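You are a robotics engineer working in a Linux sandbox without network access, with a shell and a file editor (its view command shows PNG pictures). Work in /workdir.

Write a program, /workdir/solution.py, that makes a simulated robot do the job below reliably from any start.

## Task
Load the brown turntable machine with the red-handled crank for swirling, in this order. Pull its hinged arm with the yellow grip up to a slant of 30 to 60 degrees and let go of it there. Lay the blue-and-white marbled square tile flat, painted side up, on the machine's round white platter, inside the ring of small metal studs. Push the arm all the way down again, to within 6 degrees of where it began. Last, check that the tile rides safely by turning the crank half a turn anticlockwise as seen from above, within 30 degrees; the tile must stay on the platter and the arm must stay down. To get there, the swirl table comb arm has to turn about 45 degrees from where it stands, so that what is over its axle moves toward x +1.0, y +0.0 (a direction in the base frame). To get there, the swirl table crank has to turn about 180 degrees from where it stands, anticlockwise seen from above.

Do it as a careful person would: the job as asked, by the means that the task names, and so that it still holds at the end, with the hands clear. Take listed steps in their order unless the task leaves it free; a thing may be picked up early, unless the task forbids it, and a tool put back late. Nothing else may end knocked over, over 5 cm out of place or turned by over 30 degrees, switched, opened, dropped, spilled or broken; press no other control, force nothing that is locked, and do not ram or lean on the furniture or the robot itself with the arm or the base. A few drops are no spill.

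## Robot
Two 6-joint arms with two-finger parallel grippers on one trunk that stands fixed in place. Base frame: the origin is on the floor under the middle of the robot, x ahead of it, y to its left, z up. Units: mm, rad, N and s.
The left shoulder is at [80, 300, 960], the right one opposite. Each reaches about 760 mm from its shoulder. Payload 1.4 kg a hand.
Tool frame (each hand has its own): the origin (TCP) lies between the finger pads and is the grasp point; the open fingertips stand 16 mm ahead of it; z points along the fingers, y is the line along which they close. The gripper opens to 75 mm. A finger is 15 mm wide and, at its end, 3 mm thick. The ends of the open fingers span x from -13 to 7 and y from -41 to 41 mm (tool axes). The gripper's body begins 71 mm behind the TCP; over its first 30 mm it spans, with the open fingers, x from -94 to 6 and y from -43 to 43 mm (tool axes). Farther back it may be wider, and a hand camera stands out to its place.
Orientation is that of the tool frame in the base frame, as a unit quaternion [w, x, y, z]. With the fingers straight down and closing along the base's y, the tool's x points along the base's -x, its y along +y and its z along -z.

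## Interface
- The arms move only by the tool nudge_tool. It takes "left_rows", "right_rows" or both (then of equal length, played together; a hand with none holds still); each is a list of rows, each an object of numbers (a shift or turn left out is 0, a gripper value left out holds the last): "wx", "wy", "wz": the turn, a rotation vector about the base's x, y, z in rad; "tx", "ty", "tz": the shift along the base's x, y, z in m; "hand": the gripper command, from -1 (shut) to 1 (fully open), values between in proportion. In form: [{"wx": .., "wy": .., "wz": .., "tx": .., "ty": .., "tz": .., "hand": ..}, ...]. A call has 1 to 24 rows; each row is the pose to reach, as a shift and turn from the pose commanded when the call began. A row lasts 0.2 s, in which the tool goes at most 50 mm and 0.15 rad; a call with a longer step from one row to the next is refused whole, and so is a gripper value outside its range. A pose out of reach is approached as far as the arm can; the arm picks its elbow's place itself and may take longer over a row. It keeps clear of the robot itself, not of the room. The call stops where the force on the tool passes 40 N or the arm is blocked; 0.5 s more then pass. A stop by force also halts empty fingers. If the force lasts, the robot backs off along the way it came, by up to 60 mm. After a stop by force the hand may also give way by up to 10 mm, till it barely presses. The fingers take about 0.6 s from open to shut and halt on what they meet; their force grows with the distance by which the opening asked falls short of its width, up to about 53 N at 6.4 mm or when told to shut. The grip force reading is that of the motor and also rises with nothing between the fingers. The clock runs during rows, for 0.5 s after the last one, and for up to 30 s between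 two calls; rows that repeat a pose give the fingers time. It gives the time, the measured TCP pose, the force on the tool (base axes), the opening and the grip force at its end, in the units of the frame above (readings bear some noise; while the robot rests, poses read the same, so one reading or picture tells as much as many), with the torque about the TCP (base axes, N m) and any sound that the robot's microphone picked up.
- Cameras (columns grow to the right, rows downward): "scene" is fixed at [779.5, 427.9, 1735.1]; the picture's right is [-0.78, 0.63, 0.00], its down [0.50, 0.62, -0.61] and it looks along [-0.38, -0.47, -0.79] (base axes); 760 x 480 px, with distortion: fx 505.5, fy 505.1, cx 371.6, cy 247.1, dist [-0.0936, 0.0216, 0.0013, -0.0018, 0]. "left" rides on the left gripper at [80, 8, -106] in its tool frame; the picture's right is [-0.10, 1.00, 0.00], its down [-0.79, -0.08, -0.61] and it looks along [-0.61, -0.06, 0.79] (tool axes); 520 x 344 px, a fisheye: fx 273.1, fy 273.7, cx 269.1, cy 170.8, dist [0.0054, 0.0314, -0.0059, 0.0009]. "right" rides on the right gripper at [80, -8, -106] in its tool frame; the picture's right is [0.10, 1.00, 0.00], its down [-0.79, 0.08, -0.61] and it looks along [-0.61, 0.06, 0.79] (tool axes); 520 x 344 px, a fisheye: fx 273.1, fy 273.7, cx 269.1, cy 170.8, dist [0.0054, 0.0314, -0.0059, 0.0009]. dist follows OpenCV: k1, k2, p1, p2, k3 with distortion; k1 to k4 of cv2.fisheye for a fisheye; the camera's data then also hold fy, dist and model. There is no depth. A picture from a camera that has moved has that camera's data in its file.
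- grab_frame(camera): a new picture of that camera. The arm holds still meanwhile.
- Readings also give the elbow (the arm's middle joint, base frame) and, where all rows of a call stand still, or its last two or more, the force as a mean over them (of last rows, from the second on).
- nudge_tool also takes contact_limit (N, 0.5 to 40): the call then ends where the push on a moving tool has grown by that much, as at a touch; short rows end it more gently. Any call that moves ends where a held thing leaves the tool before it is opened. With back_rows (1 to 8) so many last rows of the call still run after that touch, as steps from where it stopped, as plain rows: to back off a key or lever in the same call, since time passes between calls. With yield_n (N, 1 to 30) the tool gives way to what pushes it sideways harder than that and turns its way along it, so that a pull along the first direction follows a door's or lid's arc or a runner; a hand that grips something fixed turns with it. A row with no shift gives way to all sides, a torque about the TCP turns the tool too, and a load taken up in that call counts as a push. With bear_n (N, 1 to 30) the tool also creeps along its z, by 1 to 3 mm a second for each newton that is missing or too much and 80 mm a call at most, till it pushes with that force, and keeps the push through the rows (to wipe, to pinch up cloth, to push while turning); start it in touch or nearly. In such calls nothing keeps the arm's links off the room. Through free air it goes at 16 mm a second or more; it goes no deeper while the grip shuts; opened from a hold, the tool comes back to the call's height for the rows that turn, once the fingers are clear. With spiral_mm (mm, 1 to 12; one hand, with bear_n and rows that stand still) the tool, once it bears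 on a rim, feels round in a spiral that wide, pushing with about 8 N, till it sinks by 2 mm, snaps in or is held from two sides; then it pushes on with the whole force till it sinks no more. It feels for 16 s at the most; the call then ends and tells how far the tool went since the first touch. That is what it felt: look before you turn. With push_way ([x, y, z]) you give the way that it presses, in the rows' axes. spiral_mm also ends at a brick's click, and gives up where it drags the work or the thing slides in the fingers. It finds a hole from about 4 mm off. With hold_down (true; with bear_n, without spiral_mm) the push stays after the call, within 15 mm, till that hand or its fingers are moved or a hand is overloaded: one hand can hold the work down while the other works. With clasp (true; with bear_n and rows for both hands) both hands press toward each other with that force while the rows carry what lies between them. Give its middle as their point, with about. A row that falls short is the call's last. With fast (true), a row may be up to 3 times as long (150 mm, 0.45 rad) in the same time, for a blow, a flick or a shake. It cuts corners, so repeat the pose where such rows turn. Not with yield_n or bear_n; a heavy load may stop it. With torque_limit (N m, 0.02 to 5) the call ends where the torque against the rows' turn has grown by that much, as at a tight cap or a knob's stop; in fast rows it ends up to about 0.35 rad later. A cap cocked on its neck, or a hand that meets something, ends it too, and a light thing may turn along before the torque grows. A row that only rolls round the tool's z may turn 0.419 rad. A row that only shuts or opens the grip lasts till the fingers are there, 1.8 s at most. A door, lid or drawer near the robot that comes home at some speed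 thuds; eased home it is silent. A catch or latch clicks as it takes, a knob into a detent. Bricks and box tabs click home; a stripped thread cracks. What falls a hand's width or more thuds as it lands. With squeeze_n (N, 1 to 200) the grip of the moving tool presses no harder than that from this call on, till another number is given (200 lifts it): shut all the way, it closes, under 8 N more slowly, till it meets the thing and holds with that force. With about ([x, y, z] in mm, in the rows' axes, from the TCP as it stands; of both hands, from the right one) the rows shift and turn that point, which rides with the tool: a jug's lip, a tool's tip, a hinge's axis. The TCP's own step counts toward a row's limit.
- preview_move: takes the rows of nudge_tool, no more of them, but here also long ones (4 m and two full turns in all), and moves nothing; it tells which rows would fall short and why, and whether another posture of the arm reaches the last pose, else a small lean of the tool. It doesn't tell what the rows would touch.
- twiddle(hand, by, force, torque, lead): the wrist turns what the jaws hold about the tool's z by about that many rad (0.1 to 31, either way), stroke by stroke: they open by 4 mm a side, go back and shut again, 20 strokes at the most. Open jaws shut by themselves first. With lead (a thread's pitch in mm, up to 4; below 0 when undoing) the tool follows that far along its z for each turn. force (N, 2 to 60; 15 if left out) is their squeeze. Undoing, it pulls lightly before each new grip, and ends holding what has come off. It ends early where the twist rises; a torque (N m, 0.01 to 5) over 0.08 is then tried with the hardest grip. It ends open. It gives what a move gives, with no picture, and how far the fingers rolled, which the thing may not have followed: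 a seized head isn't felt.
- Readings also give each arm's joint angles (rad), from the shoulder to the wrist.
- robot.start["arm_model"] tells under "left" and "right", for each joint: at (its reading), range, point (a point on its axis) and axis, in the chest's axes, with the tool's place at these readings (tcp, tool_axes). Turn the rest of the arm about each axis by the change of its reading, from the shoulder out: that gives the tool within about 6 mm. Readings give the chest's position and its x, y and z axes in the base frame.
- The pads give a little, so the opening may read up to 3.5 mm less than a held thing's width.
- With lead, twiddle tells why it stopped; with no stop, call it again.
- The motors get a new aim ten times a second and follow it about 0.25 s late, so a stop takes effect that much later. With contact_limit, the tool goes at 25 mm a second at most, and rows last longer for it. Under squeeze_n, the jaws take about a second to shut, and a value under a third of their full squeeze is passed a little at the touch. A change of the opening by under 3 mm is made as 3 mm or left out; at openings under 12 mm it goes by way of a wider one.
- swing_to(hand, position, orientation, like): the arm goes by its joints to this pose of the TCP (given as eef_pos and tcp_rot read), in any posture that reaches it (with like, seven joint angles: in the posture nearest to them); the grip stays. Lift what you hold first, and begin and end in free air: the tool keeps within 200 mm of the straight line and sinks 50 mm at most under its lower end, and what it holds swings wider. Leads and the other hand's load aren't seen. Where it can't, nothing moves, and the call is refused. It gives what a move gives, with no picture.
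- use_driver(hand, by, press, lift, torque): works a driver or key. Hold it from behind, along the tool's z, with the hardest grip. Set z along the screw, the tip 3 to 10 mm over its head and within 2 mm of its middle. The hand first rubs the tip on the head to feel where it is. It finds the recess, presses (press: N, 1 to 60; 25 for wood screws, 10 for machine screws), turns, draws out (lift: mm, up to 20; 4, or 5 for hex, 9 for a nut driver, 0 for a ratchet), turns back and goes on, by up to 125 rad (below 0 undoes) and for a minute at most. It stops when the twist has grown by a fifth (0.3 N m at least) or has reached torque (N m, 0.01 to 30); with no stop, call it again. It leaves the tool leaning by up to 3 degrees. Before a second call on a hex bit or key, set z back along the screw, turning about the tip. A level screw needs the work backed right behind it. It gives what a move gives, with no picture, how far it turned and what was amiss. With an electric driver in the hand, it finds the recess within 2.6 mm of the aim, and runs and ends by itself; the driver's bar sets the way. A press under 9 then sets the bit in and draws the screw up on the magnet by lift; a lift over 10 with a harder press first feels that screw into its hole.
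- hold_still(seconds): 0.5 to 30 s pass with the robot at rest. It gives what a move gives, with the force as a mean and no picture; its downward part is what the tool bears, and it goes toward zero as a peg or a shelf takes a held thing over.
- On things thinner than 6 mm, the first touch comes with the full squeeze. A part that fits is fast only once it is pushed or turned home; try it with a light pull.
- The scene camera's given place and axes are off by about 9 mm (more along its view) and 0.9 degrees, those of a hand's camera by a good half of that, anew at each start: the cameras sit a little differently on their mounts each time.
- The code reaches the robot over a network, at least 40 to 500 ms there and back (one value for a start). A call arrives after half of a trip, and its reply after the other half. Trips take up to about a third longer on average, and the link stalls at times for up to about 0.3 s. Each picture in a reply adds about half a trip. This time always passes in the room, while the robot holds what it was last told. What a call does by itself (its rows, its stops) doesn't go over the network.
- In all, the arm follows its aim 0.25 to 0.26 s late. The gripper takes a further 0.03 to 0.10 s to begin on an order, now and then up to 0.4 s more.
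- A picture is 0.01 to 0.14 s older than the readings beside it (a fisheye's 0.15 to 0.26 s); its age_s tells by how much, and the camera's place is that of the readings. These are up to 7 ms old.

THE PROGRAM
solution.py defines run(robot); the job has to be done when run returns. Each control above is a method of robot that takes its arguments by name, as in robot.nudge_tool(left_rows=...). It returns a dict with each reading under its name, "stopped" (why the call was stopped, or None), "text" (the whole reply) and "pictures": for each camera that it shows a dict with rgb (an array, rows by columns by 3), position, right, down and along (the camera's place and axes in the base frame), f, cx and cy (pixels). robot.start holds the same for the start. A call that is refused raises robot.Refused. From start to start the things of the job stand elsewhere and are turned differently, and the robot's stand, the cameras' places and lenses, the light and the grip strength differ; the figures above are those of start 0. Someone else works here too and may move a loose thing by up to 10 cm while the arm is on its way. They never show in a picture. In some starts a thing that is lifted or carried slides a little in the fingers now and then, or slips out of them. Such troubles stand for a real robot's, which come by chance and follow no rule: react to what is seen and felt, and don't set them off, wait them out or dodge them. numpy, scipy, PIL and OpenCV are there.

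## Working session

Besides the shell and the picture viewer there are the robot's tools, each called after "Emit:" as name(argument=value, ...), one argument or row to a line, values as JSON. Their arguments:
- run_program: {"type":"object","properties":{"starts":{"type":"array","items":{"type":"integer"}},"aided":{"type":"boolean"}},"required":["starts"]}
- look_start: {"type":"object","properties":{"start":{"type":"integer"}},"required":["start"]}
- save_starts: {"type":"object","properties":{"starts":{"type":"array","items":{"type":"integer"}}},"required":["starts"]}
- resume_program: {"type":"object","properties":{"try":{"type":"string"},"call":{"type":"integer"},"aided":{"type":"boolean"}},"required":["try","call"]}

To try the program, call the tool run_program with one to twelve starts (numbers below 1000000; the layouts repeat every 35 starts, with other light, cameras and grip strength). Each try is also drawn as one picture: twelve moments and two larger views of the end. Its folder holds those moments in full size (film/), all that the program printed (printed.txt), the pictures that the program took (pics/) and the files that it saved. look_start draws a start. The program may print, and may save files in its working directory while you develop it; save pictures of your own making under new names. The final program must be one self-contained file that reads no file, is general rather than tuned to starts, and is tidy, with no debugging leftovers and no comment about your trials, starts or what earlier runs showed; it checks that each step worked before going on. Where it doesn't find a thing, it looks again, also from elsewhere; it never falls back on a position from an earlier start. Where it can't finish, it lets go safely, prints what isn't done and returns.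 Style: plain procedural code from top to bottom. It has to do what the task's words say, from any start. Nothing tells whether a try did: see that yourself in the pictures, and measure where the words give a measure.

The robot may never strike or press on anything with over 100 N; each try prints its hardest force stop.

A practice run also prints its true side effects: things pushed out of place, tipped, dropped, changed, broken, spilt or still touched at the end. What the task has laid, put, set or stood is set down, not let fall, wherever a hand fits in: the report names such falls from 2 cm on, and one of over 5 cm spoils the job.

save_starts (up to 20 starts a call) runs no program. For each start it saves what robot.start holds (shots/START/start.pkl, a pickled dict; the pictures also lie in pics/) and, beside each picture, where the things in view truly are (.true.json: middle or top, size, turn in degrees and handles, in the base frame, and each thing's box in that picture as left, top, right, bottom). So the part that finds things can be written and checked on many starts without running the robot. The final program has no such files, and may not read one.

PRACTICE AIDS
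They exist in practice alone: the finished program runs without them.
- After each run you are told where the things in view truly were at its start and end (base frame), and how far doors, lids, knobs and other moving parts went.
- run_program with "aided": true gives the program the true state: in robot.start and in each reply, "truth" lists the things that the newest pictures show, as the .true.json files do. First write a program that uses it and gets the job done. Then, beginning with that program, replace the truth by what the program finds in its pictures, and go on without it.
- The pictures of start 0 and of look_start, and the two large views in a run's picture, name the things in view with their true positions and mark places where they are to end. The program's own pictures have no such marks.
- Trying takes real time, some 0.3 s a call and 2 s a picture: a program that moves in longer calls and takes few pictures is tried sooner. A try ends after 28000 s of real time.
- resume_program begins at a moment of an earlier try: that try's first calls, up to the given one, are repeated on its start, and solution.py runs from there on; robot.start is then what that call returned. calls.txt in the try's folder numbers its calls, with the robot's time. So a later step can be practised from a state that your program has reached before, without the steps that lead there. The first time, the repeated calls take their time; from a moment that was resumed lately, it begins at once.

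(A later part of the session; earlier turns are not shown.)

Emit:
run_program(
  starts=[111,41,43,45,53,54,55,76,78,80,88,89],
)

```text
start 111: the program ran to its end; ended at 191 s after 138 calls; force stops 0; side effects: none; picture: runs/024_start111/film.png
truly, at the start (base frame, mm): swirl table comb arm middle [666.0, 0.0, 982.0], turned to -0.0 degrees (shut 0.0, open 95.0); ceramic tile middle [482.0, 220.0, 887.0], turned -180.0 degrees; swirl table platter top top [610.0, 0.0, 925.0], turned -90.0 degrees; swirl table crank middle [510.0, -231.0, 935.0], turned to 0.0 degrees (shut 0.0, open 360.0); spin art machine power switch middle [408.0, 380.0, 943.0], turned to -0.0 degrees (shut 0.0, open 50.0); spin art machine speed dial middle [409.0, 500.0, 948.0], turned to 0.0 degrees (shut 0.0, open 120.0); tilt table deck middle [618.0, -550.0, 1008.0], turned to 0.0 degrees (shut 0.0, open 28.0); swirl table platter middle [610.0, 0.0, 919.0], turned to 0.0 degrees (shut 0.0, open 360.0); spin art machine lid middle [644.0, 499.0, 1076.0], turned to -0.0 degrees (shut 0.0, open 100.0)
truly, at the end (base frame, mm): swirl table comb arm middle [666.0, 0.0, 982.0], turned to -0.0 degrees (shut 0.0, open 95.0); ceramic tile middle [617.0, -7.0, 928.0], turned -106.0 degrees; swirl table platter top top [610.0, 0.0, 925.0], turned 0.0 degrees; swirl table crank middle [510.0, -213.0, 935.0], turned to 179.3 degrees (shut 0.0, open 360.0); spin art machine power switch middle [408.0, 380.0, 943.0], turned to -0.0 degrees (shut 0.0, open 50.0); swirl table platter middle [610.0, 0.0, 919.0], turned to 89.7 degrees (shut 0.0, open 360.0); spin art machine speed dial middle [409.0, 500.0, 948.0], turned to 0.0 degrees (shut 0.0, open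 120.0); tilt table deck middle [618.0, -550.0, 1008.0], turned to 0.0 degrees (shut 0.0, open 28.0); spin art machine lid middle [644.0, 499.0, 1076.0], turned to -0.0 degrees (shut 0.0, open 100.0); spin art machine platter middle [650.0, 500.0, 1033.0], turned to 0.0 degrees (shut 0.0, open 360.0)
truly, parts that move: swirl table comb arm turns from 0 (shut) to 95 (open) degrees: -0 at the start, -0 to 42.2 on the way, -0 at the end; swirl table crank turns from 0 (shut) to 360 (open) degrees: 0 at the start, -0.1 to 179.3 on the way, 179.3 at the end; spin art machine power switch turns from 0 (shut) to 50 (open) degrees: -0 at the start, -0 to -0 on the way, -0 at the end; spin art machine speed dial turns from 0 (shut) to 120 (open) degrees: 0 at the start, 0 to 0 on the way, 0 at the end; tilt table deck turns from 0 (shut) to 28 (open) degrees: 0 at the start, 0 to 0 on the way, 0 at the end; swirl table platter turns from 0 (shut) to 360 (open) degrees: 0 at the start, -0.1 to 89.7 on the way, 89.7 at the end; spin art machine lid turns from 0 (shut) to 100 (open) degrees: -0 at the start, -0 to -0 on the way, -0 at the end; spin art machine platter turns from 0 (shut) to 360 (open) degrees: 0 at the start, 0 to 0 on the way, 0 at the end
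Done: the tile is on the platter, the arm is down and the crank has made half a turn.

start 41: the program ran to its end; ended at 233 s after 140 calls; force stops 0; side effects: none; picture: runs/024_start41/film.png
truly, at the start (base frame, mm): swirl table comb arm middle [666.0, 0.0, 982.0], turned to -0.0 degrees (shut 0.0, open 95.0); ceramic tile middle [482.0, 220.0, 887.0], turned -180.0 degrees; swirl table platter top top [610.0, 0.0, 925.0], turned -90.0 degrees; swirl table crank middle [510.0, -231.0, 935.0], turned to 0.0 degrees (shut 0.0, open 360.0); spin art machine power switch middle [408.0, 380.0, 943.0], turned to -0.0 degrees (shut 0.0, open 50.0); spin art machine speed dial middle [409.0, 500.0, 948.0], turned to 0.0 degrees (shut 0.0, open 120.0); tilt table deck middle [618.0, -550.0, 1008.0], turned to 0.0 degrees (shut 0.0, open 28.0); spin art machine platter middle [650.0, 500.0, 1033.0], turned to 0.0 degrees (shut 0.0, open 360.0); swirl table platter middle [610.0, 0.0, 919.0], turned to 0.0 degrees (shut 0.0, open 360.0); spin art machine lid middle [644.0, 499.0, 1076.0], turned to -0.0 degrees (shut 0.0, open 100.0)
truly, at the end (base frame, mm): swirl table comb arm middle [666.0, 0.0, 982.0], turned to -0.0 degrees (shut 0.0, open 95.0); ceramic tile middle [613.0, 1.0, 928.0], turned -106.0 degrees; swirl table platter top top [610.0, 0.0, 925.0], turned -1.0 degrees; swirl table crank middle [510.0, -213.0, 935.0], turned to 178.5 degrees (shut 0.0, open 360.0); spin art machine power switch middle [408.0, 380.0, 943.0], turned to -0.0 degrees (shut 0.0, open 50.0); swirl table platter middle [610.0, 0.0, 919.0], turned to 89.2 degrees (shut 0.0, open 360.0); spin art machine speed dial middle [409.0, 500.0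, 948.0], turned to 0.0 degrees (shut 0.0, open 120.0); tilt table deck middle [618.0, -550.0, 1008.0], turned to 0.0 degrees (shut 0.0, open 28.0); spin art machine lid middle [644.0, 499.0, 1076.0], turned to -0.0 degrees (shut 0.0, open 100.0); spin art machine platter middle [650.0, 500.0, 1033.0], turned to 0.0 degrees (shut 0.0, open 360.0)
truly, parts that move: swirl table comb arm turns from 0 (shut) to 95 (open) degrees: -0 at the start, -0 to 41.7 on the way, -0 at the end; swirl table crank turns from 0 (shut) to 360 (open) degrees: 0 at the start, -0.1 to 178.5 on the way, 178.5 at the end; spin art machine power switch turns from 0 (shut) to 50 (open) degrees: -0 at the start, -0 to -0 on the way, -0 at the end; spin art machine speed dial turns from 0 (shut) to 120 (open) degrees: 0 at the start, 0 to 0 on the way, 0 at the end; tilt table deck turns from 0 (shut) to 28 (open) degrees: 0 at the start, 0 to 0 on the way, 0 at the end; spin art machine platter turns from 0 (shut) to 360 (open) degrees: 0 at the start, 0 to 0 on the way, 0 at the end; swirl table platter turns from 0 (shut) to 360 (open) degrees: 0 at the start, 0 to 89.2 on the way, 89.2 at the end; spin art machine lid turns from 0 (shut) to 100 (open) degrees: -0 at the start, -0 to -0 on the way, -0 at the end
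Done: the tile is on the platter, the arm is down and the crank has made half a turn.

start 43: the program ran to its end; ended at 241 s after 144 calls; force stops 0; side effects: none; picture: runs/024_start43/film.png
truly, at the start (base frame, mm): swirl table comb arm middle [666.0, 0.0, 982.0], turned to -0.0 degrees (shut 0.0, open 95.0); ceramic tile middle [478.0, 220.0, 887.0], turned -180.0 degrees; swirl table platter top top [610.0, 0.0, 925.0], turned -90.0 degrees; swirl table crank middle [510.0, -231.0, 935.0], turned to 0.0 degrees (shut 0.0, open 360.0); spin art machine power switch middle [408.0, 380.0, 943.0], turned to -0.0 degrees (shut 0.0, open 50.0); spin art machine speed dial middle [409.0, 500.0, 948.0], turned to 0.0 degrees (shut 0.0, open 120.0); tilt table deck middle [618.0, -550.0, 1008.0], turned to 0.0 degrees (shut 0.0, open 28.0); spin art machine platter middle [650.0, 500.0, 1033.0], turned to 0.0 degrees (shut 0.0, open 360.0); swirl table platter middle [610.0, 0.0, 919.0], turned to 0.0 degrees (shut 0.0, open 360.0); spin art machine lid middle [644.0, 499.0, 1076.0], turned to -0.0 degrees (shut 0.0, open 100.0)
truly, at the end (base frame, mm): swirl table comb arm middle [666.0, 0.0, 982.0], turned to -0.0 degrees (shut 0.0, open 95.0); ceramic tile middle [617.0, 9.0, 928.0], turned -106.0 degrees; swirl table platter top top [610.0, 0.0, 925.0], turned -1.0 degrees; swirl table crank middle [510.0, -213.0, 935.0], turned to 177.5 degrees (shut 0.0, open 360.0); spin art machine power switch middle [408.0, 380.0, 943.0], turned to -0.0 degrees (shut 0.0, open 50.0); swirl table platter middle [610.0, 0.0, 919.0], turned to 88.8 degrees (shut 0.0, open 360.0); spin art machine speed dial middle [409.0, 500.0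, 948.0], turned to 0.0 degrees (shut 0.0, open 120.0); tilt table deck middle [618.0, -550.0, 1008.0], turned to 0.0 degrees (shut 0.0, open 28.0); spin art machine lid middle [644.0, 499.0, 1076.0], turned to -0.0 degrees (shut 0.0, open 100.0); spin art machine platter middle [650.0, 500.0, 1033.0], turned to 0.0 degrees (shut 0.0, open 360.0)
truly, parts that move: swirl table comb arm turns from 0 (shut) to 95 (open) degrees: -0 at the start, -0 to 42.7 on the way, -0 at the end; swirl table crank turns from 0 (shut) to 360 (open) degrees: 0 at the start, -0.5 to 177.5 on the way, 177.5 at the end; spin art machine power switch turns from 0 (shut) to 50 (open) degrees: -0 at the start, -0 to -0 on the way, -0 at the end; spin art machine speed dial turns from 0 (shut) to 120 (open) degrees: 0 at the start, 0 to 0 on the way, 0 at the end; tilt table deck turns from 0 (shut) to 28 (open) degrees: 0 at the start, 0 to 0 on the way, 0 at the end; spin art machine platter turns from 0 (shut) to 360 (open) degrees: 0 at the start, 0 to 0 on the way, 0 at the end; swirl table platter turns from 0 (shut) to 360 (open) degrees: 0 at the start, -0.2 to 88.8 on the way, 88.8 at the end; spin art machine lid turns from 0 (shut) to 100 (open) degrees: -0 at the start, -0 to -0 on the way, -0 at the end
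Done: the tile is on the platter, the arm is down and the crank has made half a turn.

start 45: the program ran to its end; ended at 213 s after 138 calls; force stops 0; side effects: none; picture: runs/024_start45/film.png
truly, at the start (base frame, mm): swirl table comb arm middle [666.0, 0.0, 982.0], turned to -0.0 degrees (shut 0.0, open 95.0); ceramic tile middle [456.0, 220.0, 887.0], turned -180.0 degrees; swirl table platter top top [610.0, 0.0, 925.0], turned -90.0 degrees; swirl table crank middle [510.0, -231.0, 935.0], turned to 0.0 degrees (shut 0.0, open 360.0); spin art machine power switch middle [408.0, 380.0, 943.0], turned to -0.0 degrees (shut 0.0, open 50.0); spin art machine speed dial middle [409.0, 500.0, 948.0], turned to 0.0 degrees (shut 0.0, open 120.0); tilt table deck middle [618.0, -550.0, 1008.0], turned to 0.0 degrees (shut 0.0, open 28.0); swirl table platter middle [610.0, 0.0, 919.0], turned to 0.0 degrees (shut 0.0, open 360.0); spin art machine lid middle [644.0, 499.0, 1076.0], turned to -0.0 degrees (shut 0.0, open 100.0)
truly, at the end (base frame, mm): swirl table comb arm middle [666.0, 0.0, 982.0], turned to -0.0 degrees (shut 0.0, open 95.0); ceramic tile middle [610.0, 7.0, 928.0], turned -107.0 degrees; swirl table platter top top [610.0, 0.0, 925.0], turned -1.0 degrees; swirl table crank middle [510.0, -213.0, 935.0], turned to 178.4 degrees (shut 0.0, open 360.0); spin art machine power switch middle [408.0, 380.0, 943.0], turned to -0.0 degrees (shut 0.0, open 50.0); swirl table platter middle [610.0, 0.0, 919.0], turned to 89.2 degrees (shut 0.0, open 360.0); spin art machine speed dial middle [409.0, 500.0, 948.0], turned to 0.0 degrees (shut 0.0, open 120.0); tilt table deck middle [618.0, -550.0, 1008.0],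 turned to 0.0 degrees (shut 0.0, open 28.0); spin art machine lid middle [644.0, 499.0, 1076.0], turned to -0.0 degrees (shut 0.0, open 100.0); spin art machine platter middle [650.0, 500.0, 1033.0], turned to 0.0 degrees (shut 0.0, open 360.0)
truly, parts that move: swirl table comb arm turns from 0 (shut) to 95 (open) degrees: -0 at the start, -0 to 42.4 on the way, -0 at the end; swirl table crank turns from 0 (shut) to 360 (open) degrees: 0 at the start, 0 to 178.4 on the way, 178.4 at the end; spin art machine power switch turns from 0 (shut) to 50 (open) degrees: -0 at the start, -0 to -0 on the way, -0 at the end; spin art machine speed dial turns from 0 (shut) to 120 (open) degrees: 0 at the start, 0 to 0 on the way, 0 at the end; tilt table deck turns from 0 (shut) to 28 (open) degrees: 0 at the start, 0 to 0 on the way, 0 at the end; swirl table platter turns from 0 (shut) to 360 (open) degrees: 0 at the start, 0 to 89.2 on the way, 89.2 at the end; spin art machine lid turns from 0 (shut) to 100 (open) degrees: -0 at the start, -0 to -0 on the way, -0 at the end; spin art machine platter turns from 0 (shut) to 360 (open) degrees: 0 at the start, 0 to 0 on the way, 0 at the end
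Done: the tile is on the platter, the arm is down and the crank has made half a turn.

start 53: the program ran to its end; ended at 181 s after 134 calls; force stops 0; side effects: none; picture: runs/024_start53/film.png
truly, at the start (base frame, mm): swirl table comb arm middle [666.0, 0.0, 982.0], turned to -0.0 degrees (shut 0.0, open 95.0); ceramic tile middle [477.0, 220.0, 887.0], turned -180.0 degrees; swirl table platter top top [610.0, 0.0, 925.0], turned -90.0 degrees; swirl table crank middle [510.0, -231.0, 935.0], turned to 0.0 degrees (shut 0.0, open 360.0); spin art machine power switch middle [408.0, 380.0, 943.0], turned to -0.0 degrees (shut 0.0, open 50.0); spin art machine speed dial middle [409.0, 500.0, 948.0], turned to 0.0 degrees (shut 0.0, open 120.0); tilt table deck middle [618.0, -550.0, 1008.0], turned to 0.0 degrees (shut 0.0, open 28.0); spin art machine platter middle [650.0, 500.0, 1033.0], turned to 0.0 degrees (shut 0.0, open 360.0); swirl table platter middle [610.0, 0.0, 919.0], turned to 0.0 degrees (shut 0.0, open 360.0); spin art machine lid middle [644.0, 499.0, 1076.0], turned to -0.0 degrees (shut 0.0, open 100.0)
truly, at the end (base frame, mm): swirl table comb arm middle [666.0, 0.0, 982.0], turned to -0.0 degrees (shut 0.0, open 95.0); ceramic tile middle [612.0, -1.0, 928.0], turned -105.0 degrees; swirl table platter top top [610.0, 0.0, 925.0], turned -1.0 degrees; swirl table crank middle [510.0, -213.0, 935.0], turned to 177.9 degrees (shut 0.0, open 360.0); spin art machine power switch middle [408.0, 380.0, 943.0], turned to -0.0 degrees (shut 0.0, open 50.0); swirl table platter middle [610.0, 0.0, 919.0], turned to 89.0 degrees (shut 0.0, open 360.0); spin art machine speed dial middle [409.0, 500.0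, 948.0], turned to 0.0 degrees (shut 0.0, open 120.0); tilt table deck middle [618.0, -550.0, 1008.0], turned to 0.0 degrees (shut 0.0, open 28.0); spin art machine lid middle [644.0, 499.0, 1076.0], turned to -0.0 degrees (shut 0.0, open 100.0); spin art machine platter middle [650.0, 500.0, 1033.0], turned to 0.0 degrees (shut 0.0, open 360.0)
truly, parts that move: swirl table comb arm turns from 0 (shut) to 95 (open) degrees: -0 at the start, -0 to 42.9 on the way, -0 at the end; swirl table crank turns from 0 (shut) to 360 (open) degrees: 0 at the start, -0.3 to 177.9 on the way, 177.9 at the end; spin art machine power switch turns from 0 (shut) to 50 (open) degrees: -0 at the start, -0 to -0 on the way, -0 at the end; spin art machine speed dial turns from 0 (shut) to 120 (open) degrees: 0 at the start, 0 to 0 on the way, 0 at the end; tilt table deck turns from 0 (shut) to 28 (open) degrees: 0 at the start, 0 to 0 on the way, 0 at the end; spin art machine platter turns from 0 (shut) to 360 (open) degrees: 0 at the start, 0 to 0 on the way, 0 at the end; swirl table platter turns from 0 (shut) to 360 (open) degrees: 0 at the start, -0.2 to 89 on the way, 89 at the end; spin art machine lid turns from 0 (shut) to 100 (open) degrees: -0 at the start, -0 to -0 on the way, -0 at the end
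Done: the tile is on the platter, the arm is down and the crank has made half a turn.

start 54: the program ran to its end; ended at 206 s after 141 calls; force stops 0; side effects: none; picture: runs/024_start54/film.png
truly, at the start (base frame, mm): swirl table comb arm middle [666.0, 0.0, 982.0], turned to -0.0 degrees (shut 0.0, open 95.0); ceramic tile middle [495.0, 220.0, 887.0], turned -180.0 degrees; swirl table platter top top [610.0, 0.0, 925.0], turned -90.0 degrees; swirl table crank middle [510.0, -231.0, 935.0], turned to 0.0 degrees (shut 0.0, open 360.0); spin art machine speed dial middle [409.0, 500.0, 948.0], turned to 0.0 degrees (shut 0.0, open 120.0); tilt table deck middle [618.0, -550.0, 1008.0], turned to 0.0 degrees (shut 0.0, open 28.0); spin art machine platter middle [650.0, 500.0, 1033.0], turned to 0.0 degrees (shut 0.0, open 360.0); swirl table platter middle [610.0, 0.0, 919.0], turned to 0.0 degrees (shut 0.0, open 360.0); spin art machine lid middle [644.0, 499.0, 1076.0], turned to -0.0 degrees (shut 0.0, open 100.0)
truly, at the end (base frame, mm): swirl table comb arm middle [666.0, 0.0, 982.0], turned to 0.0 degrees (shut 0.0, open 95.0); ceramic tile middle [614.0, 1.0, 928.0], turned -107.0 degrees; swirl table platter top top [610.0, 0.0, 925.0], turned -3.0 degrees; swirl table crank middle [511.0, -213.0, 935.0], turned to 174.9 degrees (shut 0.0, open 360.0); spin art machine power switch middle [408.0, 380.0, 943.0], turned to -0.0 degrees (shut 0.0, open 50.0); swirl table platter middle [610.0, 0.0, 919.0], turned to 87.4 degrees (shut 0.0, open 360.0); spin art machine speed dial middle [409.0, 500.0, 948.0], turned to 0.0 degrees (shut 0.0, open 120.0); tilt table deck middle [618.0, -550.0, 1008.0], turned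 to 0.0 degrees (shut 0.0, open 28.0); spin art machine lid middle [644.0, 499.0, 1076.0], turned to -0.0 degrees (shut 0.0, open 100.0); spin art machine platter middle [650.0, 500.0, 1033.0], turned to 0.0 degrees (shut 0.0, open 360.0)
truly, parts that move: swirl table comb arm turns from 0 (shut) to 95 (open) degrees: -0 at the start, -0 to 42.2 on the way, 0 at the end; swirl table crank turns from 0 (shut) to 360 (open) degrees: 0 at the start, 0 to 174.9 on the way, 174.9 at the end; spin art machine speed dial turns from 0 (shut) to 120 (open) degrees: 0 at the start, 0 to 0 on the way, 0 at the end; tilt table deck turns from 0 (shut) to 28 (open) degrees: 0 at the start, 0 to 0 on the way, 0 at the end; spin art machine platter turns from 0 (shut) to 360 (open) degrees: 0 at the start, 0 to 0 on the way, 0 at the end; swirl table platter turns from 0 (shut) to 360 (open) degrees: 0 at the start, 0 to 87.5 on the way, 87.4 at the end; spin art machine lid turns from 0 (shut) to 100 (open) degrees: -0 at the start, -0 to -0 on the way, -0 at the end; spin art machine power switch turns from 0 (shut) to 50 (open) degrees: -0 at the start, -0 to -0 on the way, -0 at the end
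Done: the tile is on the platter, the arm is down and the crank has made half a turn.

start 55: the program ran to its end; ended at 244 s after 144 calls; force stops 0; side effects: none; picture: runs/024_start55/film.png
truly, at the start (base frame, mm): swirl table comb arm middle [666.0, 0.0, 982.0], turned to -0.0 degrees (shut 0.0, open 95.0); ceramic tile middle [480.0, 220.0, 887.0], turned -180.0 degrees; swirl table platter top top [610.0, 0.0, 925.0], turned -90.0 degrees; swirl table crank middle [510.0, -231.0, 935.0], turned to 0.0 degrees (shut 0.0, open 360.0); spin art machine power switch middle [408.0, 380.0, 943.0], turned to -0.0 degrees (shut 0.0, open 50.0); spin art machine speed dial middle [409.0, 500.0, 948.0], turned to 0.0 degrees (shut 0.0, open 120.0); tilt table deck middle [618.0, -550.0, 1008.0], turned to 0.0 degrees (shut 0.0, open 28.0); spin art machine platter middle [650.0, 500.0, 1033.0], turned to 0.0 degrees (shut 0.0, open 360.0); swirl table platter middle [610.0, 0.0, 919.0], turned to 0.0 degrees (shut 0.0, open 360.0); spin art machine lid middle [644.0, 499.0, 1076.0], turned to -0.0 degrees (shut 0.0, open 100.0)
truly, at the end (base frame, mm): swirl table comb arm middle [666.0, 0.0, 982.0], turned to 0.1 degrees (shut 0.0, open 95.0); ceramic tile middle [614.0, 0.0, 928.0], turned -106.0 degrees; swirl table platter top top [610.0, 0.0, 925.0], turned -1.0 degrees; swirl table crank middle [510.0, -213.0, 935.0], turned to 178.3 degrees (shut 0.0, open 360.0); spin art machine power switch middle [408.0, 380.0, 943.0], turned to -0.0 degrees (shut 0.0, open 50.0); swirl table platter middle [610.0, 0.0, 919.0], turned to 89.2 degrees (shut 0.0, open 360.0); spin art machine speed dial middle [409.0, 500.0,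 948.0], turned to 0.0 degrees (shut 0.0, open 120.0); tilt table deck middle [618.0, -550.0, 1008.0], turned to 0.0 degrees (shut 0.0, open 28.0); spin art machine lid middle [644.0, 499.0, 1076.0], turned to -0.0 degrees (shut 0.0, open 100.0); spin art machine platter middle [650.0, 500.0, 1033.0], turned to 0.0 degrees (shut 0.0, open 360.0)
truly, parts that move: swirl table comb arm turns from 0 (shut) to 95 (open) degrees: -0 at the start, -0 to 43.4 on the way, 0.1 at the end; swirl table crank turns from 0 (shut) to 360 (open) degrees: 0 at the start, -0.3 to 178.3 on the way, 178.3 at the end; spin art machine power switch turns from 0 (shut) to 50 (open) degrees: -0 at the start, -0 to -0 on the way, -0 at the end; spin art machine speed dial turns from 0 (shut) to 120 (open) degrees: 0 at the start, 0 to 0 on the way, 0 at the end; tilt table deck turns from 0 (shut) to 28 (open) degrees: 0 at the start, 0 to 0 on the way, 0 at the end; spin art machine platter turns from 0 (shut) to 360 (open) degrees: 0 at the start, 0 to 0 on the way, 0 at the end; swirl table platter turns from 0 (shut) to 360 (open) degrees: 0 at the start, -0.2 to 89.2 on the way, 89.2 at the end; spin art machine lid turns from 0 (shut) to 100 (open) degrees: -0 at the start, -0 to -0 on the way, -0 at the end
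Done: the tile is on the platter, the arm is down and the crank has made half a turn.

start 76: the program ran to its end; ended at 257 s after 137 calls; force stops 0; side effects: none; picture: runs/024_start76/film.png
truly, at the start (base frame, mm): swirl table comb arm middle [666.0, 0.0, 982.0], turned to -0.0 degrees (shut 0.0, open 95.0); ceramic tile middle [482.0, 220.0, 887.0], turned -180.0 degrees; swirl table platter top top [610.0, 0.0, 925.0], turned -90.0 degrees; swirl table crank middle [510.0, -231.0, 935.0], turned to 0.0 degrees (shut 0.0, open 360.0); spin art machine speed dial middle [409.0, 500.0, 948.0], turned to 0.0 degrees (shut 0.0, open 120.0); tilt table deck middle [618.0, -550.0, 1008.0], turned to 0.0 degrees (shut 0.0, open 28.0); spin art machine platter middle [650.0, 500.0, 1033.0], turned to 0.0 degrees (shut 0.0, open 360.0); swirl table platter middle [610.0, 0.0, 919.0], turned to 0.0 degrees (shut 0.0, open 360.0); spin art machine lid middle [644.0, 499.0, 1076.0], turned to -0.0 degrees (shut 0.0, open 100.0)
truly, at the end (base frame, mm): swirl table comb arm middle [666.0, 0.0, 982.0], turned to 0.0 degrees (shut 0.0, open 95.0); ceramic tile middle [614.0, -7.0, 928.0], turned -108.0 degrees; swirl table platter top top [610.0, 0.0, 925.0], turned -2.0 degrees; swirl table crank middle [511.0, -213.0, 935.0], turned to 175.6 degrees (shut 0.0, open 360.0); spin art machine power switch middle [408.0, 380.0, 943.0], turned to -0.0 degrees (shut 0.0, open 50.0); swirl table platter middle [610.0, 0.0, 919.0], turned to 87.8 degrees (shut 0.0, open 360.0); spin art machine speed dial middle [409.0, 500.0, 948.0], turned to 0.0 degrees (shut 0.0, open 120.0); tilt table deck middle [618.0, -550.0, 1008.0], turned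 to 0.0 degrees (shut 0.0, open 28.0); spin art machine lid middle [644.0, 499.0, 1076.0], turned to -0.0 degrees (shut 0.0, open 100.0); spin art machine platter middle [650.0, 500.0, 1033.0], turned to 0.0 degrees (shut 0.0, open 360.0)
truly, parts that move: swirl table comb arm turns from 0 (shut) to 95 (open) degrees: -0 at the start, -0 to 41.1 on the way, 0 at the end; swirl table crank turns from 0 (shut) to 360 (open) degrees: 0 at the start, 0 to 175.6 on the way, 175.6 at the end; spin art machine speed dial turns from 0 (shut) to 120 (open) degrees: 0 at the start, 0 to 0 on the way, 0 at the end; tilt table deck turns from 0 (shut) to 28 (open) degrees: 0 at the start, 0 to 0 on the way, 0 at the end; spin art machine platter turns from 0 (shut) to 360 (open) degrees: 0 at the start, 0 to 0 on the way, 0 at the end; swirl table platter turns from 0 (shut) to 360 (open) degrees: 0 at the start, 0 to 87.8 on the way, 87.8 at the end; spin art machine lid turns from 0 (shut) to 100 (open) degrees: -0 at the start, -0 to -0 on the way, -0 at the end; spin art machine power switch turns from 0 (shut) to 50 (open) degrees: -0 at the start, -0 to -0 on the way, -0 at the end
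Done: the tile is on the platter, the arm is down and the crank has made half a turn.

start 78: the program ran to its end; ended at 197 s after 142 calls; force stops 0; side effects: none; picture: runs/024_start78/film.png
truly, at the start (base frame, mm): swirl table comb arm middle [666.0, 0.0, 982.0], turned to -0.0 degrees (shut 0.0, open 95.0); ceramic tile middle [478.0, 220.0, 887.0], turned -180.0 degrees; swirl table platter top top [610.0, 0.0, 925.0], turned -90.0 degrees; swirl table crank middle [510.0, -231.0, 935.0], turned to 0.0 degrees (shut 0.0, open 360.0); spin art machine power switch middle [408.0, 380.0, 943.0], turned to -0.0 degrees (shut 0.0, open 50.0); spin art machine speed dial middle [409.0, 500.0, 948.0], turned to 0.0 degrees (shut 0.0, open 120.0); tilt table deck middle [618.0, -550.0, 1008.0], turned to 0.0 degrees (shut 0.0, open 28.0); spin art machine platter middle [650.0, 500.0, 1033.0], turned to 0.0 degrees (shut 0.0, open 360.0); swirl table platter middle [610.0, 0.0, 919.0], turned to 0.0 degrees (shut 0.0, open 360.0); spin art machine lid middle [644.0, 499.0, 1076.0], turned to -0.0 degrees (shut 0.0, open 100.0)
truly, at the end (base frame, mm): swirl table comb arm middle [666.0, 0.0, 982.0], turned to -0.0 degrees (shut 0.0, open 95.0); ceramic tile middle [613.0, 3.0, 928.0], turned -107.0 degrees; swirl table platter top top [610.0, 0.0, 925.0], turned -1.0 degrees; swirl table crank middle [510.0, -213.0, 935.0], turned to 178.1 degrees (shut 0.0, open 360.0); spin art machine power switch middle [408.0, 380.0, 943.0], turned to -0.0 degrees (shut 0.0, open 50.0); swirl table platter middle [610.0, 0.0, 919.0], turned to 89.1 degrees (shut 0.0, open 360.0); spin art machine speed dial middle [409.0, 500.0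, 948.0], turned to 0.0 degrees (shut 0.0, open 120.0); tilt table deck middle [618.0, -550.0, 1008.0], turned to 0.0 degrees (shut 0.0, open 28.0); spin art machine lid middle [644.0, 499.0, 1076.0], turned to -0.0 degrees (shut 0.0, open 100.0); spin art machine platter middle [650.0, 500.0, 1033.0], turned to 0.0 degrees (shut 0.0, open 360.0)
truly, parts that move: swirl table comb arm turns from 0 (shut) to 95 (open) degrees: -0 at the start, -0 to 42.5 on the way, -0 at the end; swirl table crank turns from 0 (shut) to 360 (open) degrees: 0 at the start, 0 to 178.1 on the way, 178.1 at the end; spin art machine power switch turns from 0 (shut) to 50 (open) degrees: -0 at the start, -0 to -0 on the way, -0 at the end; spin art machine speed dial turns from 0 (shut) to 120 (open) degrees: 0 at the start, 0 to 0 on the way, 0 at the end; tilt table deck turns from 0 (shut) to 28 (open) degrees: 0 at the start, 0 to 0 on the way, 0 at the end; spin art machine platter turns from 0 (shut) to 360 (open) degrees: 0 at the start, 0 to 0 on the way, 0 at the end; swirl table platter turns from 0 (shut) to 360 (open) degrees: 0 at the start, 0 to 89.1 on the way, 89.1 at the end; spin art machine lid turns from 0 (shut) to 100 (open) degrees: -0 at the start, -0 to -0 on the way, -0 at the end
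Done: the tile is on the platter, the arm is down and the crank has made half a turn.

start 80: the program ran to its end; ended at 208 s after 136 calls; force stops 0; side effects: none; picture: runs/024_start80/film.png
truly, at the start (base frame, mm): swirl table comb arm middle [666.0, 0.0, 982.0], turned to -0.0 degrees (shut 0.0, open 95.0); ceramic tile middle [456.0, 220.0, 887.0], turned -180.0 degrees; swirl table platter top top [610.0, 0.0, 925.0], turned -90.0 degrees; swirl table crank middle [510.0, -231.0, 935.0], turned to 0.0 degrees (shut 0.0, open 360.0); spin art machine power switch middle [408.0, 380.0, 943.0], turned to -0.0 degrees (shut 0.0, open 50.0); spin art machine speed dial middle [409.0, 500.0, 948.0], turned to 0.0 degrees (shut 0.0, open 120.0); tilt table deck middle [618.0, -550.0, 1008.0], turned to 0.0 degrees (shut 0.0, open 28.0); spin art machine platter middle [650.0, 500.0, 1033.0], turned to 0.0 degrees (shut 0.0, open 360.0); swirl table platter middle [610.0, 0.0, 919.0], turned to 0.0 degrees (shut 0.0, open 360.0); spin art machine lid middle [644.0, 499.0, 1076.0], turned to -0.0 degrees (shut 0.0, open 100.0)
truly, at the end (base frame, mm): swirl table comb arm middle [666.0, 0.0, 982.0], turned to 0.0 degrees (shut 0.0, open 95.0); ceramic tile middle [612.0, 1.0, 928.0], turned -106.0 degrees; swirl table platter top top [610.0, 0.0, 925.0], turned 0.0 degrees; swirl table crank middle [510.0, -213.0, 935.0], turned to 179.7 degrees (shut 0.0, open 360.0); spin art machine power switch middle [408.0, 380.0, 943.0], turned to -0.0 degrees (shut 0.0, open 50.0); swirl table platter middle [610.0, 0.0, 919.0], turned to 89.8 degrees (shut 0.0, open 360.0); spin art machine speed dial middle [409.0, 500.0, 948.0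], turned to 0.0 degrees (shut 0.0, open 120.0); tilt table deck middle [618.0, -550.0, 1008.0], turned to 0.0 degrees (shut 0.0, open 28.0); spin art machine lid middle [644.0, 499.0, 1076.0], turned to -0.0 degrees (shut 0.0, open 100.0); spin art machine platter middle [650.0, 500.0, 1033.0], turned to 0.0 degrees (shut 0.0, open 360.0)
truly, parts that move: swirl table comb arm turns from 0 (shut) to 95 (open) degrees: -0 at the start, -0 to 42.5 on the way, 0 at the end; swirl table crank turns from 0 (shut) to 360 (open) degrees: 0 at the start, -0.1 to 179.7 on the way, 179.7 at the end; spin art machine power switch turns from 0 (shut) to 50 (open) degrees: -0 at the start, -0 to -0 on the way, -0 at the end; spin art machine speed dial turns from 0 (shut) to 120 (open) degrees: 0 at the start, 0 to 0 on the way, 0 at the end; tilt table deck turns from 0 (shut) to 28 (open) degrees: 0 at the start, 0 to 0 on the way, 0 at the end; spin art machine platter turns from 0 (shut) to 360 (open) degrees: 0 at the start, 0 to 0 on the way, 0 at the end; swirl table platter turns from 0 (shut) to 360 (open) degrees: 0 at the start, 0 to 89.8 on the way, 89.8 at the end; spin art machine lid turns from 0 (shut) to 100 (open) degrees: -0 at the start, -0 to -0 on the way, -0 at the end
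Done: the tile is on the platter, the arm is down and the crank has made half a turn.

start 88: the program ran to its end; ended at 209 s after 138 calls; force stops 0; side effects: none; picture: runs/024_start88/film.png
truly, at the start (base frame, mm): swirl table comb arm middle [666.0, 0.0, 982.0], turned to -0.0 degrees (shut 0.0, open 95.0); ceramic tile middle [477.0, 220.0, 887.0], turned -180.0 degrees; swirl table platter top top [610.0, 0.0, 925.0], turned -90.0 degrees; swirl table crank middle [510.0, -231.0, 935.0], turned to 0.0 degrees (shut 0.0, open 360.0); spin art machine power switch middle [408.0, 380.0, 943.0], turned to -0.0 degrees (shut 0.0, open 50.0); spin art machine speed dial middle [409.0, 500.0, 948.0], turned to 0.0 degrees (shut 0.0, open 120.0); tilt table deck middle [618.0, -550.0, 1008.0], turned to 0.0 degrees (shut 0.0, open 28.0); swirl table platter middle [610.0, 0.0, 919.0], turned to 0.0 degrees (shut 0.0, open 360.0); spin art machine lid middle [644.0, 499.0, 1076.0], turned to -0.0 degrees (shut 0.0, open 100.0)
truly, at the end (base frame, mm): swirl table comb arm middle [666.0, 0.0, 982.0], turned to -0.0 degrees (shut 0.0, open 95.0); ceramic tile middle [610.0, -1.0, 928.0], turned -108.0 degrees; swirl table platter top top [610.0, 0.0, 925.0], turned -2.0 degrees; swirl table crank middle [511.0, -213.0, 935.0], turned to 176.1 degrees (shut 0.0, open 360.0); spin art machine power switch middle [408.0, 380.0, 943.0], turned to -0.0 degrees (shut 0.0, open 50.0); swirl table platter middle [610.0, 0.0, 919.0], turned to 88.1 degrees (shut 0.0, open 360.0); spin art machine speed dial middle [409.0, 500.0, 948.0], turned to 0.0 degrees (shut 0.0, open 120.0); tilt table deck middle [618.0, -550.0, 1008.0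], turned to 0.0 degrees (shut 0.0, open 28.0); spin art machine lid middle [644.0, 499.0, 1076.0], turned to -0.0 degrees (shut 0.0, open 100.0); spin art machine platter middle [650.0, 500.0, 1033.0], turned to 0.0 degrees (shut 0.0, open 360.0)
truly, parts that move: swirl table comb arm turns from 0 (shut) to 95 (open) degrees: -0 at the start, -0 to 42.9 on the way, -0 at the end; swirl table crank turns from 0 (shut) to 360 (open) degrees: 0 at the start, 0 to 176.1 on the way, 176.1 at the end; spin art machine power switch turns from 0 (shut) to 50 (open) degrees: -0 at the start, -0 to -0 on the way, -0 at the end; spin art machine speed dial turns from 0 (shut) to 120 (open) degrees: 0 at the start, 0 to 0 on the way, 0 at the end; tilt table deck turns from 0 (shut) to 28 (open) degrees: 0 at the start, 0 to 0 on the way, 0 at the end; swirl table platter turns from 0 (shut) to 360 (open) degrees: 0 at the start, 0 to 88.1 on the way, 88.1 at the end; spin art machine lid turns from 0 (shut) to 100 (open) degrees: -0 at the start, -0 to -0 on the way, -0 at the end; spin art machine platter turns from 0 (shut) to 360 (open) degrees: 0 at the start, 0 to 0 on the way, 0 at the end
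Done: the tile is on the platter, the arm is down and the crank has made half a turn.

start 89: the program ran to its end; ended at 234 s after 143 calls; force stops 0; side effects: none; picture: runs/024_start89/film.png
truly, at the start (base frame, mm): swirl table comb arm middle [666.0, 0.0, 982.0], turned to -0.0 degrees (shut 0.0, open 95.0); ceramic tile middle [495.0, 220.0, 887.0], turned -180.0 degrees; swirl table platter top top [610.0, 0.0, 925.0], turned -90.0 degrees; swirl table crank middle [510.0, -231.0, 935.0], turned to 0.0 degrees (shut 0.0, open 360.0); spin art machine speed dial middle [409.0, 500.0, 948.0], turned to 0.0 degrees (shut 0.0, open 120.0); tilt table deck middle [618.0, -550.0, 1008.0], turned to 0.0 degrees (shut 0.0, open 28.0); spin art machine platter middle [650.0, 500.0, 1033.0], turned to 0.0 degrees (shut 0.0, open 360.0); swirl table platter middle [610.0, 0.0, 919.0], turned to 0.0 degrees (shut 0.0, open 360.0); spin art machine lid middle [644.0, 499.0, 1076.0], turned to -0.0 degrees (shut 0.0, open 100.0)
truly, at the end (base frame, mm): swirl table comb arm middle [666.0, 0.0, 982.0], turned to 0.0 degrees (shut 0.0, open 95.0); ceramic tile middle [613.0, 16.0, 928.0], turned -106.0 degrees; swirl table platter top top [610.0, 0.0, 925.0], turned -2.0 degrees; swirl table crank middle [511.0, -213.0, 935.0], turned to 175.5 degrees (shut 0.0, open 360.0); spin art machine power switch middle [408.0, 380.0, 943.0], turned to -0.0 degrees (shut 0.0, open 50.0); swirl table platter middle [610.0, 0.0, 919.0], turned to 87.7 degrees (shut 0.0, open 360.0); spin art machine speed dial middle [409.0, 500.0, 948.0], turned to 0.0 degrees (shut 0.0, open 120.0); tilt table deck middle [618.0, -550.0, 1008.0], turned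 to 0.0 degrees (shut 0.0, open 28.0); spin art machine lid middle [644.0, 499.0, 1076.0], turned to -0.0 degrees (shut 0.0, open 100.0); spin art machine platter middle [650.0, 500.0, 1033.0], turned to 0.0 degrees (shut 0.0, open 360.0)
truly, parts that move: swirl table comb arm turns from 0 (shut) to 95 (open) degrees: -0 at the start, -0 to 41 on the way, 0 at the end; swirl table crank turns from 0 (shut) to 360 (open) degrees: 0 at the start, -3.3 to 175.5 on the way, 175.5 at the end; spin art machine speed dial turns from 0 (shut) to 120 (open) degrees: 0 at the start, 0 to 0 on the way, 0 at the end; tilt table deck turns from 0 (shut) to 28 (open) degrees: 0 at the start, 0 to 0 on the way, 0 at the end; spin art machine platter turns from 0 (shut) to 360 (open) degrees: 0 at the start, 0 to 0 on the way, 0 at the end; swirl table platter turns from 0 (shut) to 360 (open) degrees: 0 at the start, -1.7 to 87.8 on the way, 87.7 at the end; spin art machine lid turns from 0 (shut) to 100 (open) degrees: -0 at the start, -0 to -0 on the way, -0 at the end; spin art machine power switch turns from 0 (shut) to 50 (open) degrees: -0 at the start, -0 to -0 on the way, -0 at the end
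Done: the tile is on the platter, the arm is down and the crank has made half a turn.
```

```bash
cd /workdir/dev; cat > scan.py <<'E'
import re,glob,sys,numpy as np
for f in sorted(glob.glob(f'../runs/{sys.argv[1]}_*/log.txt')):
    L=open(f).read().split('\n'); out=[]
    F=max((np.linalg.norm([float(x) for x in m[1].split()]),l[:40]) for l in L for m in [re.search(r'F\[([^\]]*)\]',l)] if m)
    looks=[max(int(a) for a in re.findall(r'(\d+)/\d\.\d\d',l)) for l in L if '# look' in l]
    ci=[np.linalg.norm([float(x) for x in re.search(r'array\(\[([^\]]*)\]',l)[1].split(',')]) for l in L if '# close_in (' in l]
    print(f.split('/')[2],'Fmax %.0f %s'%F,'minagree',min(looks),'closein max %.0f'%max(ci),'nofit',sum('# look' in l and 'False' in l for l in L),
      'none',[l.split()[1] for l in L if l.strip().endswith('None')],'short',sum('short by' in l for l in L),
      'n push/lift/drag/comb/crank',[sum(k in l for l in L)//d for k,d in (('set_fingers/push_tile',2),('set_fingers/lift_tile',1),('set_fingers/drag_tile',2),('set_fingers/swing_comb',1),('set_fingers/turn_crank',1))],
      'reshut',sum('set_fingers/holds_tile' in l for l in L))
E
python3 scan.py 024; grep -h "carry_tile\|set_tile_down\|holds_tile\|set_fingers/lift" ../runs/024_start89/log.txt | cut -c1-150
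```

```text
024_start111 Fmax 18  18  25.7 l swing_comb/set_comb      n20 minagree 68 closein max 4 nofit 0 none [] short 0 n push/lift/drag/comb/crank [1, 1, 0, 2, 3] reshut 0
024_start41 Fmax 19  18  30.6 l swing_comb/set_comb      n20 minagree 67 closein max 4 nofit 0 none [] short 0 n push/lift/drag/comb/crank [1, 1, 0, 2, 3] reshut 0
024_start43 Fmax 19  17  30.3 l swing_comb/set_comb      n20 minagree 57 closein max 12 nofit 0 none [] short 0 n push/lift/drag/comb/crank [1, 1, 0, 2, 3] reshut 0
024_start45 Fmax 18  16  26.6 l swing_comb/set_comb      n20 minagree 56 closein max 12 nofit 0 none [] short 0 n push/lift/drag/comb/crank [1, 1, 0, 2, 3] reshut 0
024_start53 Fmax 15  54  73.5 l carry_tile/load_tile     n 1 minagree 59 closein max 5 nofit 0 none [] short 0 n push/lift/drag/comb/crank [1, 1, 0, 2, 3] reshut 0
024_start54 Fmax 16  18  27.2 l swing_comb/set_comb      n20 minagree 70 closein max 3 nofit 0 none [] short 0 n push/lift/drag/comb/crank [1, 1, 0, 2, 3] reshut 0
024_start55 Fmax 13  72 125.4 l swing_comb/set_comb      n 4 minagree 63 closein max 13 nofit 0 none [] short 0 n push/lift/drag/comb/crank [1, 1, 0, 2, 3] reshut 0
024_start76 Fmax 14 132 249.5 l travel/search_tile       n 5 minagree 91 closein max 3 nofit 0 none [] short 0 n push/lift/drag/comb/crank [1, 1, 0, 2, 3] reshut 0
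024_start78 Fmax 16  76 107.8 l swing_comb/set_comb      n 4 minagree 69 closein max 11 nofit 0 none [] short 0 n push/lift/drag/comb/crank [1, 1, 0, 2, 3] reshut 0
024_start80 Fmax 18  76 123.6 l swing_comb/set_comb      n 1 minagree 65 closein max 12 nofit 0 none [] short 0 n push/lift/drag/comb/crank [1, 1, 0, 2, 3] reshut 0
024_start88 Fmax 13  72 111.4 l swing_comb/set_comb      n 4 minagree 71 closein max 5 nofit 0 none [] short 0 n push/lift/drag/comb/crank [1, 1, 0, 2, 3] reshut 0
024_start89 Fmax 16  17  29.4 l let_go/swing_comb/set_co n 1 minagree 60 closein max 2 nofit 0 none [] short 0 n push/lift/drag/comb/crank [1, 1, 0, 2, 3] reshut 0
 55  89.6 l set_fingers/lift_tile/lo n 2 lead[ 2.  -0.4  2.3] -> [-197.4  225.    24.7] F[-1.7 -1.2 -1. ] gap 6.5 55N  
 56  91.3 l carry_tile/load_tile     n 4 lead[6.  0.6 8.6] -> [-166.4  224.5   55.5] F[-6.3  3.8 -2.9] gap 6.5 55N  
 57  92.3 l carry_tile/load_tile     n 1 lead[ 6.2 -0.2  7.8] -> [-160.6  225.9   64.9] F[-4.8  1.6 -3.4] gap 6.5 55N  
 58  96.0 l carry_tile/load_tile     n14 lead[ 4.3 -4.4  8. ] -> [-28.7  18.7  85.8] F[-8.5  7.  -4.9] gap 6.3 54N  
 59  97.0 l carry_tile/load_tile     n 1 lead[ 2.6 -4.4  6.7] -> [-22.9  14.3  95.1] F[-7.7  7.  -4.2] gap 6.3 55N  
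 60  99.6 l set_tile_down/load_tile  n 9 lead[-2.6  2.  -9.2] -> [-20.4  12.2  75.3] F[ 0.6 -0.9  1.3] gap 6.3 55N  
 61 100.8 l set_tile_down/load_tile  n 2 lead[ -5.5   3.1 -13.3] -> [-19.1  12.3  73.8] F[ 5.4 -4.   2.3] gap 6.3 55N  
 62 101.9 l set_tile_down/load_tile  n 1 lead[ -6.1   3.2 -12.9] -> [-19.1  12.3  73.6] F[ 4.7 -4.1  3.5] gap 6.3 55N  
 63 103.0 l set_tile_down/load_tile  n 1 lead[ -6.4   3.2 -12.7] -> [-19.1  12.3  73.6] F[ 5.5 -3.6  2.5] gap 6.3 55N  
 65 108.3 l set_tile_down/load_tile  n14 lead[-5.3  0.5 -0.4] -> [-53.1  23.6  46.4] F[ 9.6 -5.5  1.3] gap 75.0 0N  
```

```bash
cd /workdir/dev; cp part1.py part1_v6.py; cp part2.py part2_v6.py; cat part1.py part2.py > ../solution.py; cd ..; python3 -B -c "import solution"; awk 'length>110 {print FNR": "length}' solution.py; grep -n "open(\|truth\|start [0-9]\|debug" solution.py; python3 - <<'E'
import ast,re
s=open('/workdir/solution.py').read(); t=ast.parse(s)
names=[n.name for n in t.body if isinstance(n,(ast.FunctionDef,ast.ClassDef))]
for n in t.body:
    if isinstance(n,ast.Assign):
        names+=[x.id for x in ast.walk(n.targets[0]) if isinstance(x,ast.Name)]
print('unused:',[n for n in names if len(re.findall(r'\b'+n+r'\b',s))<2]); print(len(s.split('\n')),'lines')
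E
md5sum solution.py
```

```text
unused: ['run']
873 lines
0687e0471a4407a6e750e0271124d974  solution.py
```

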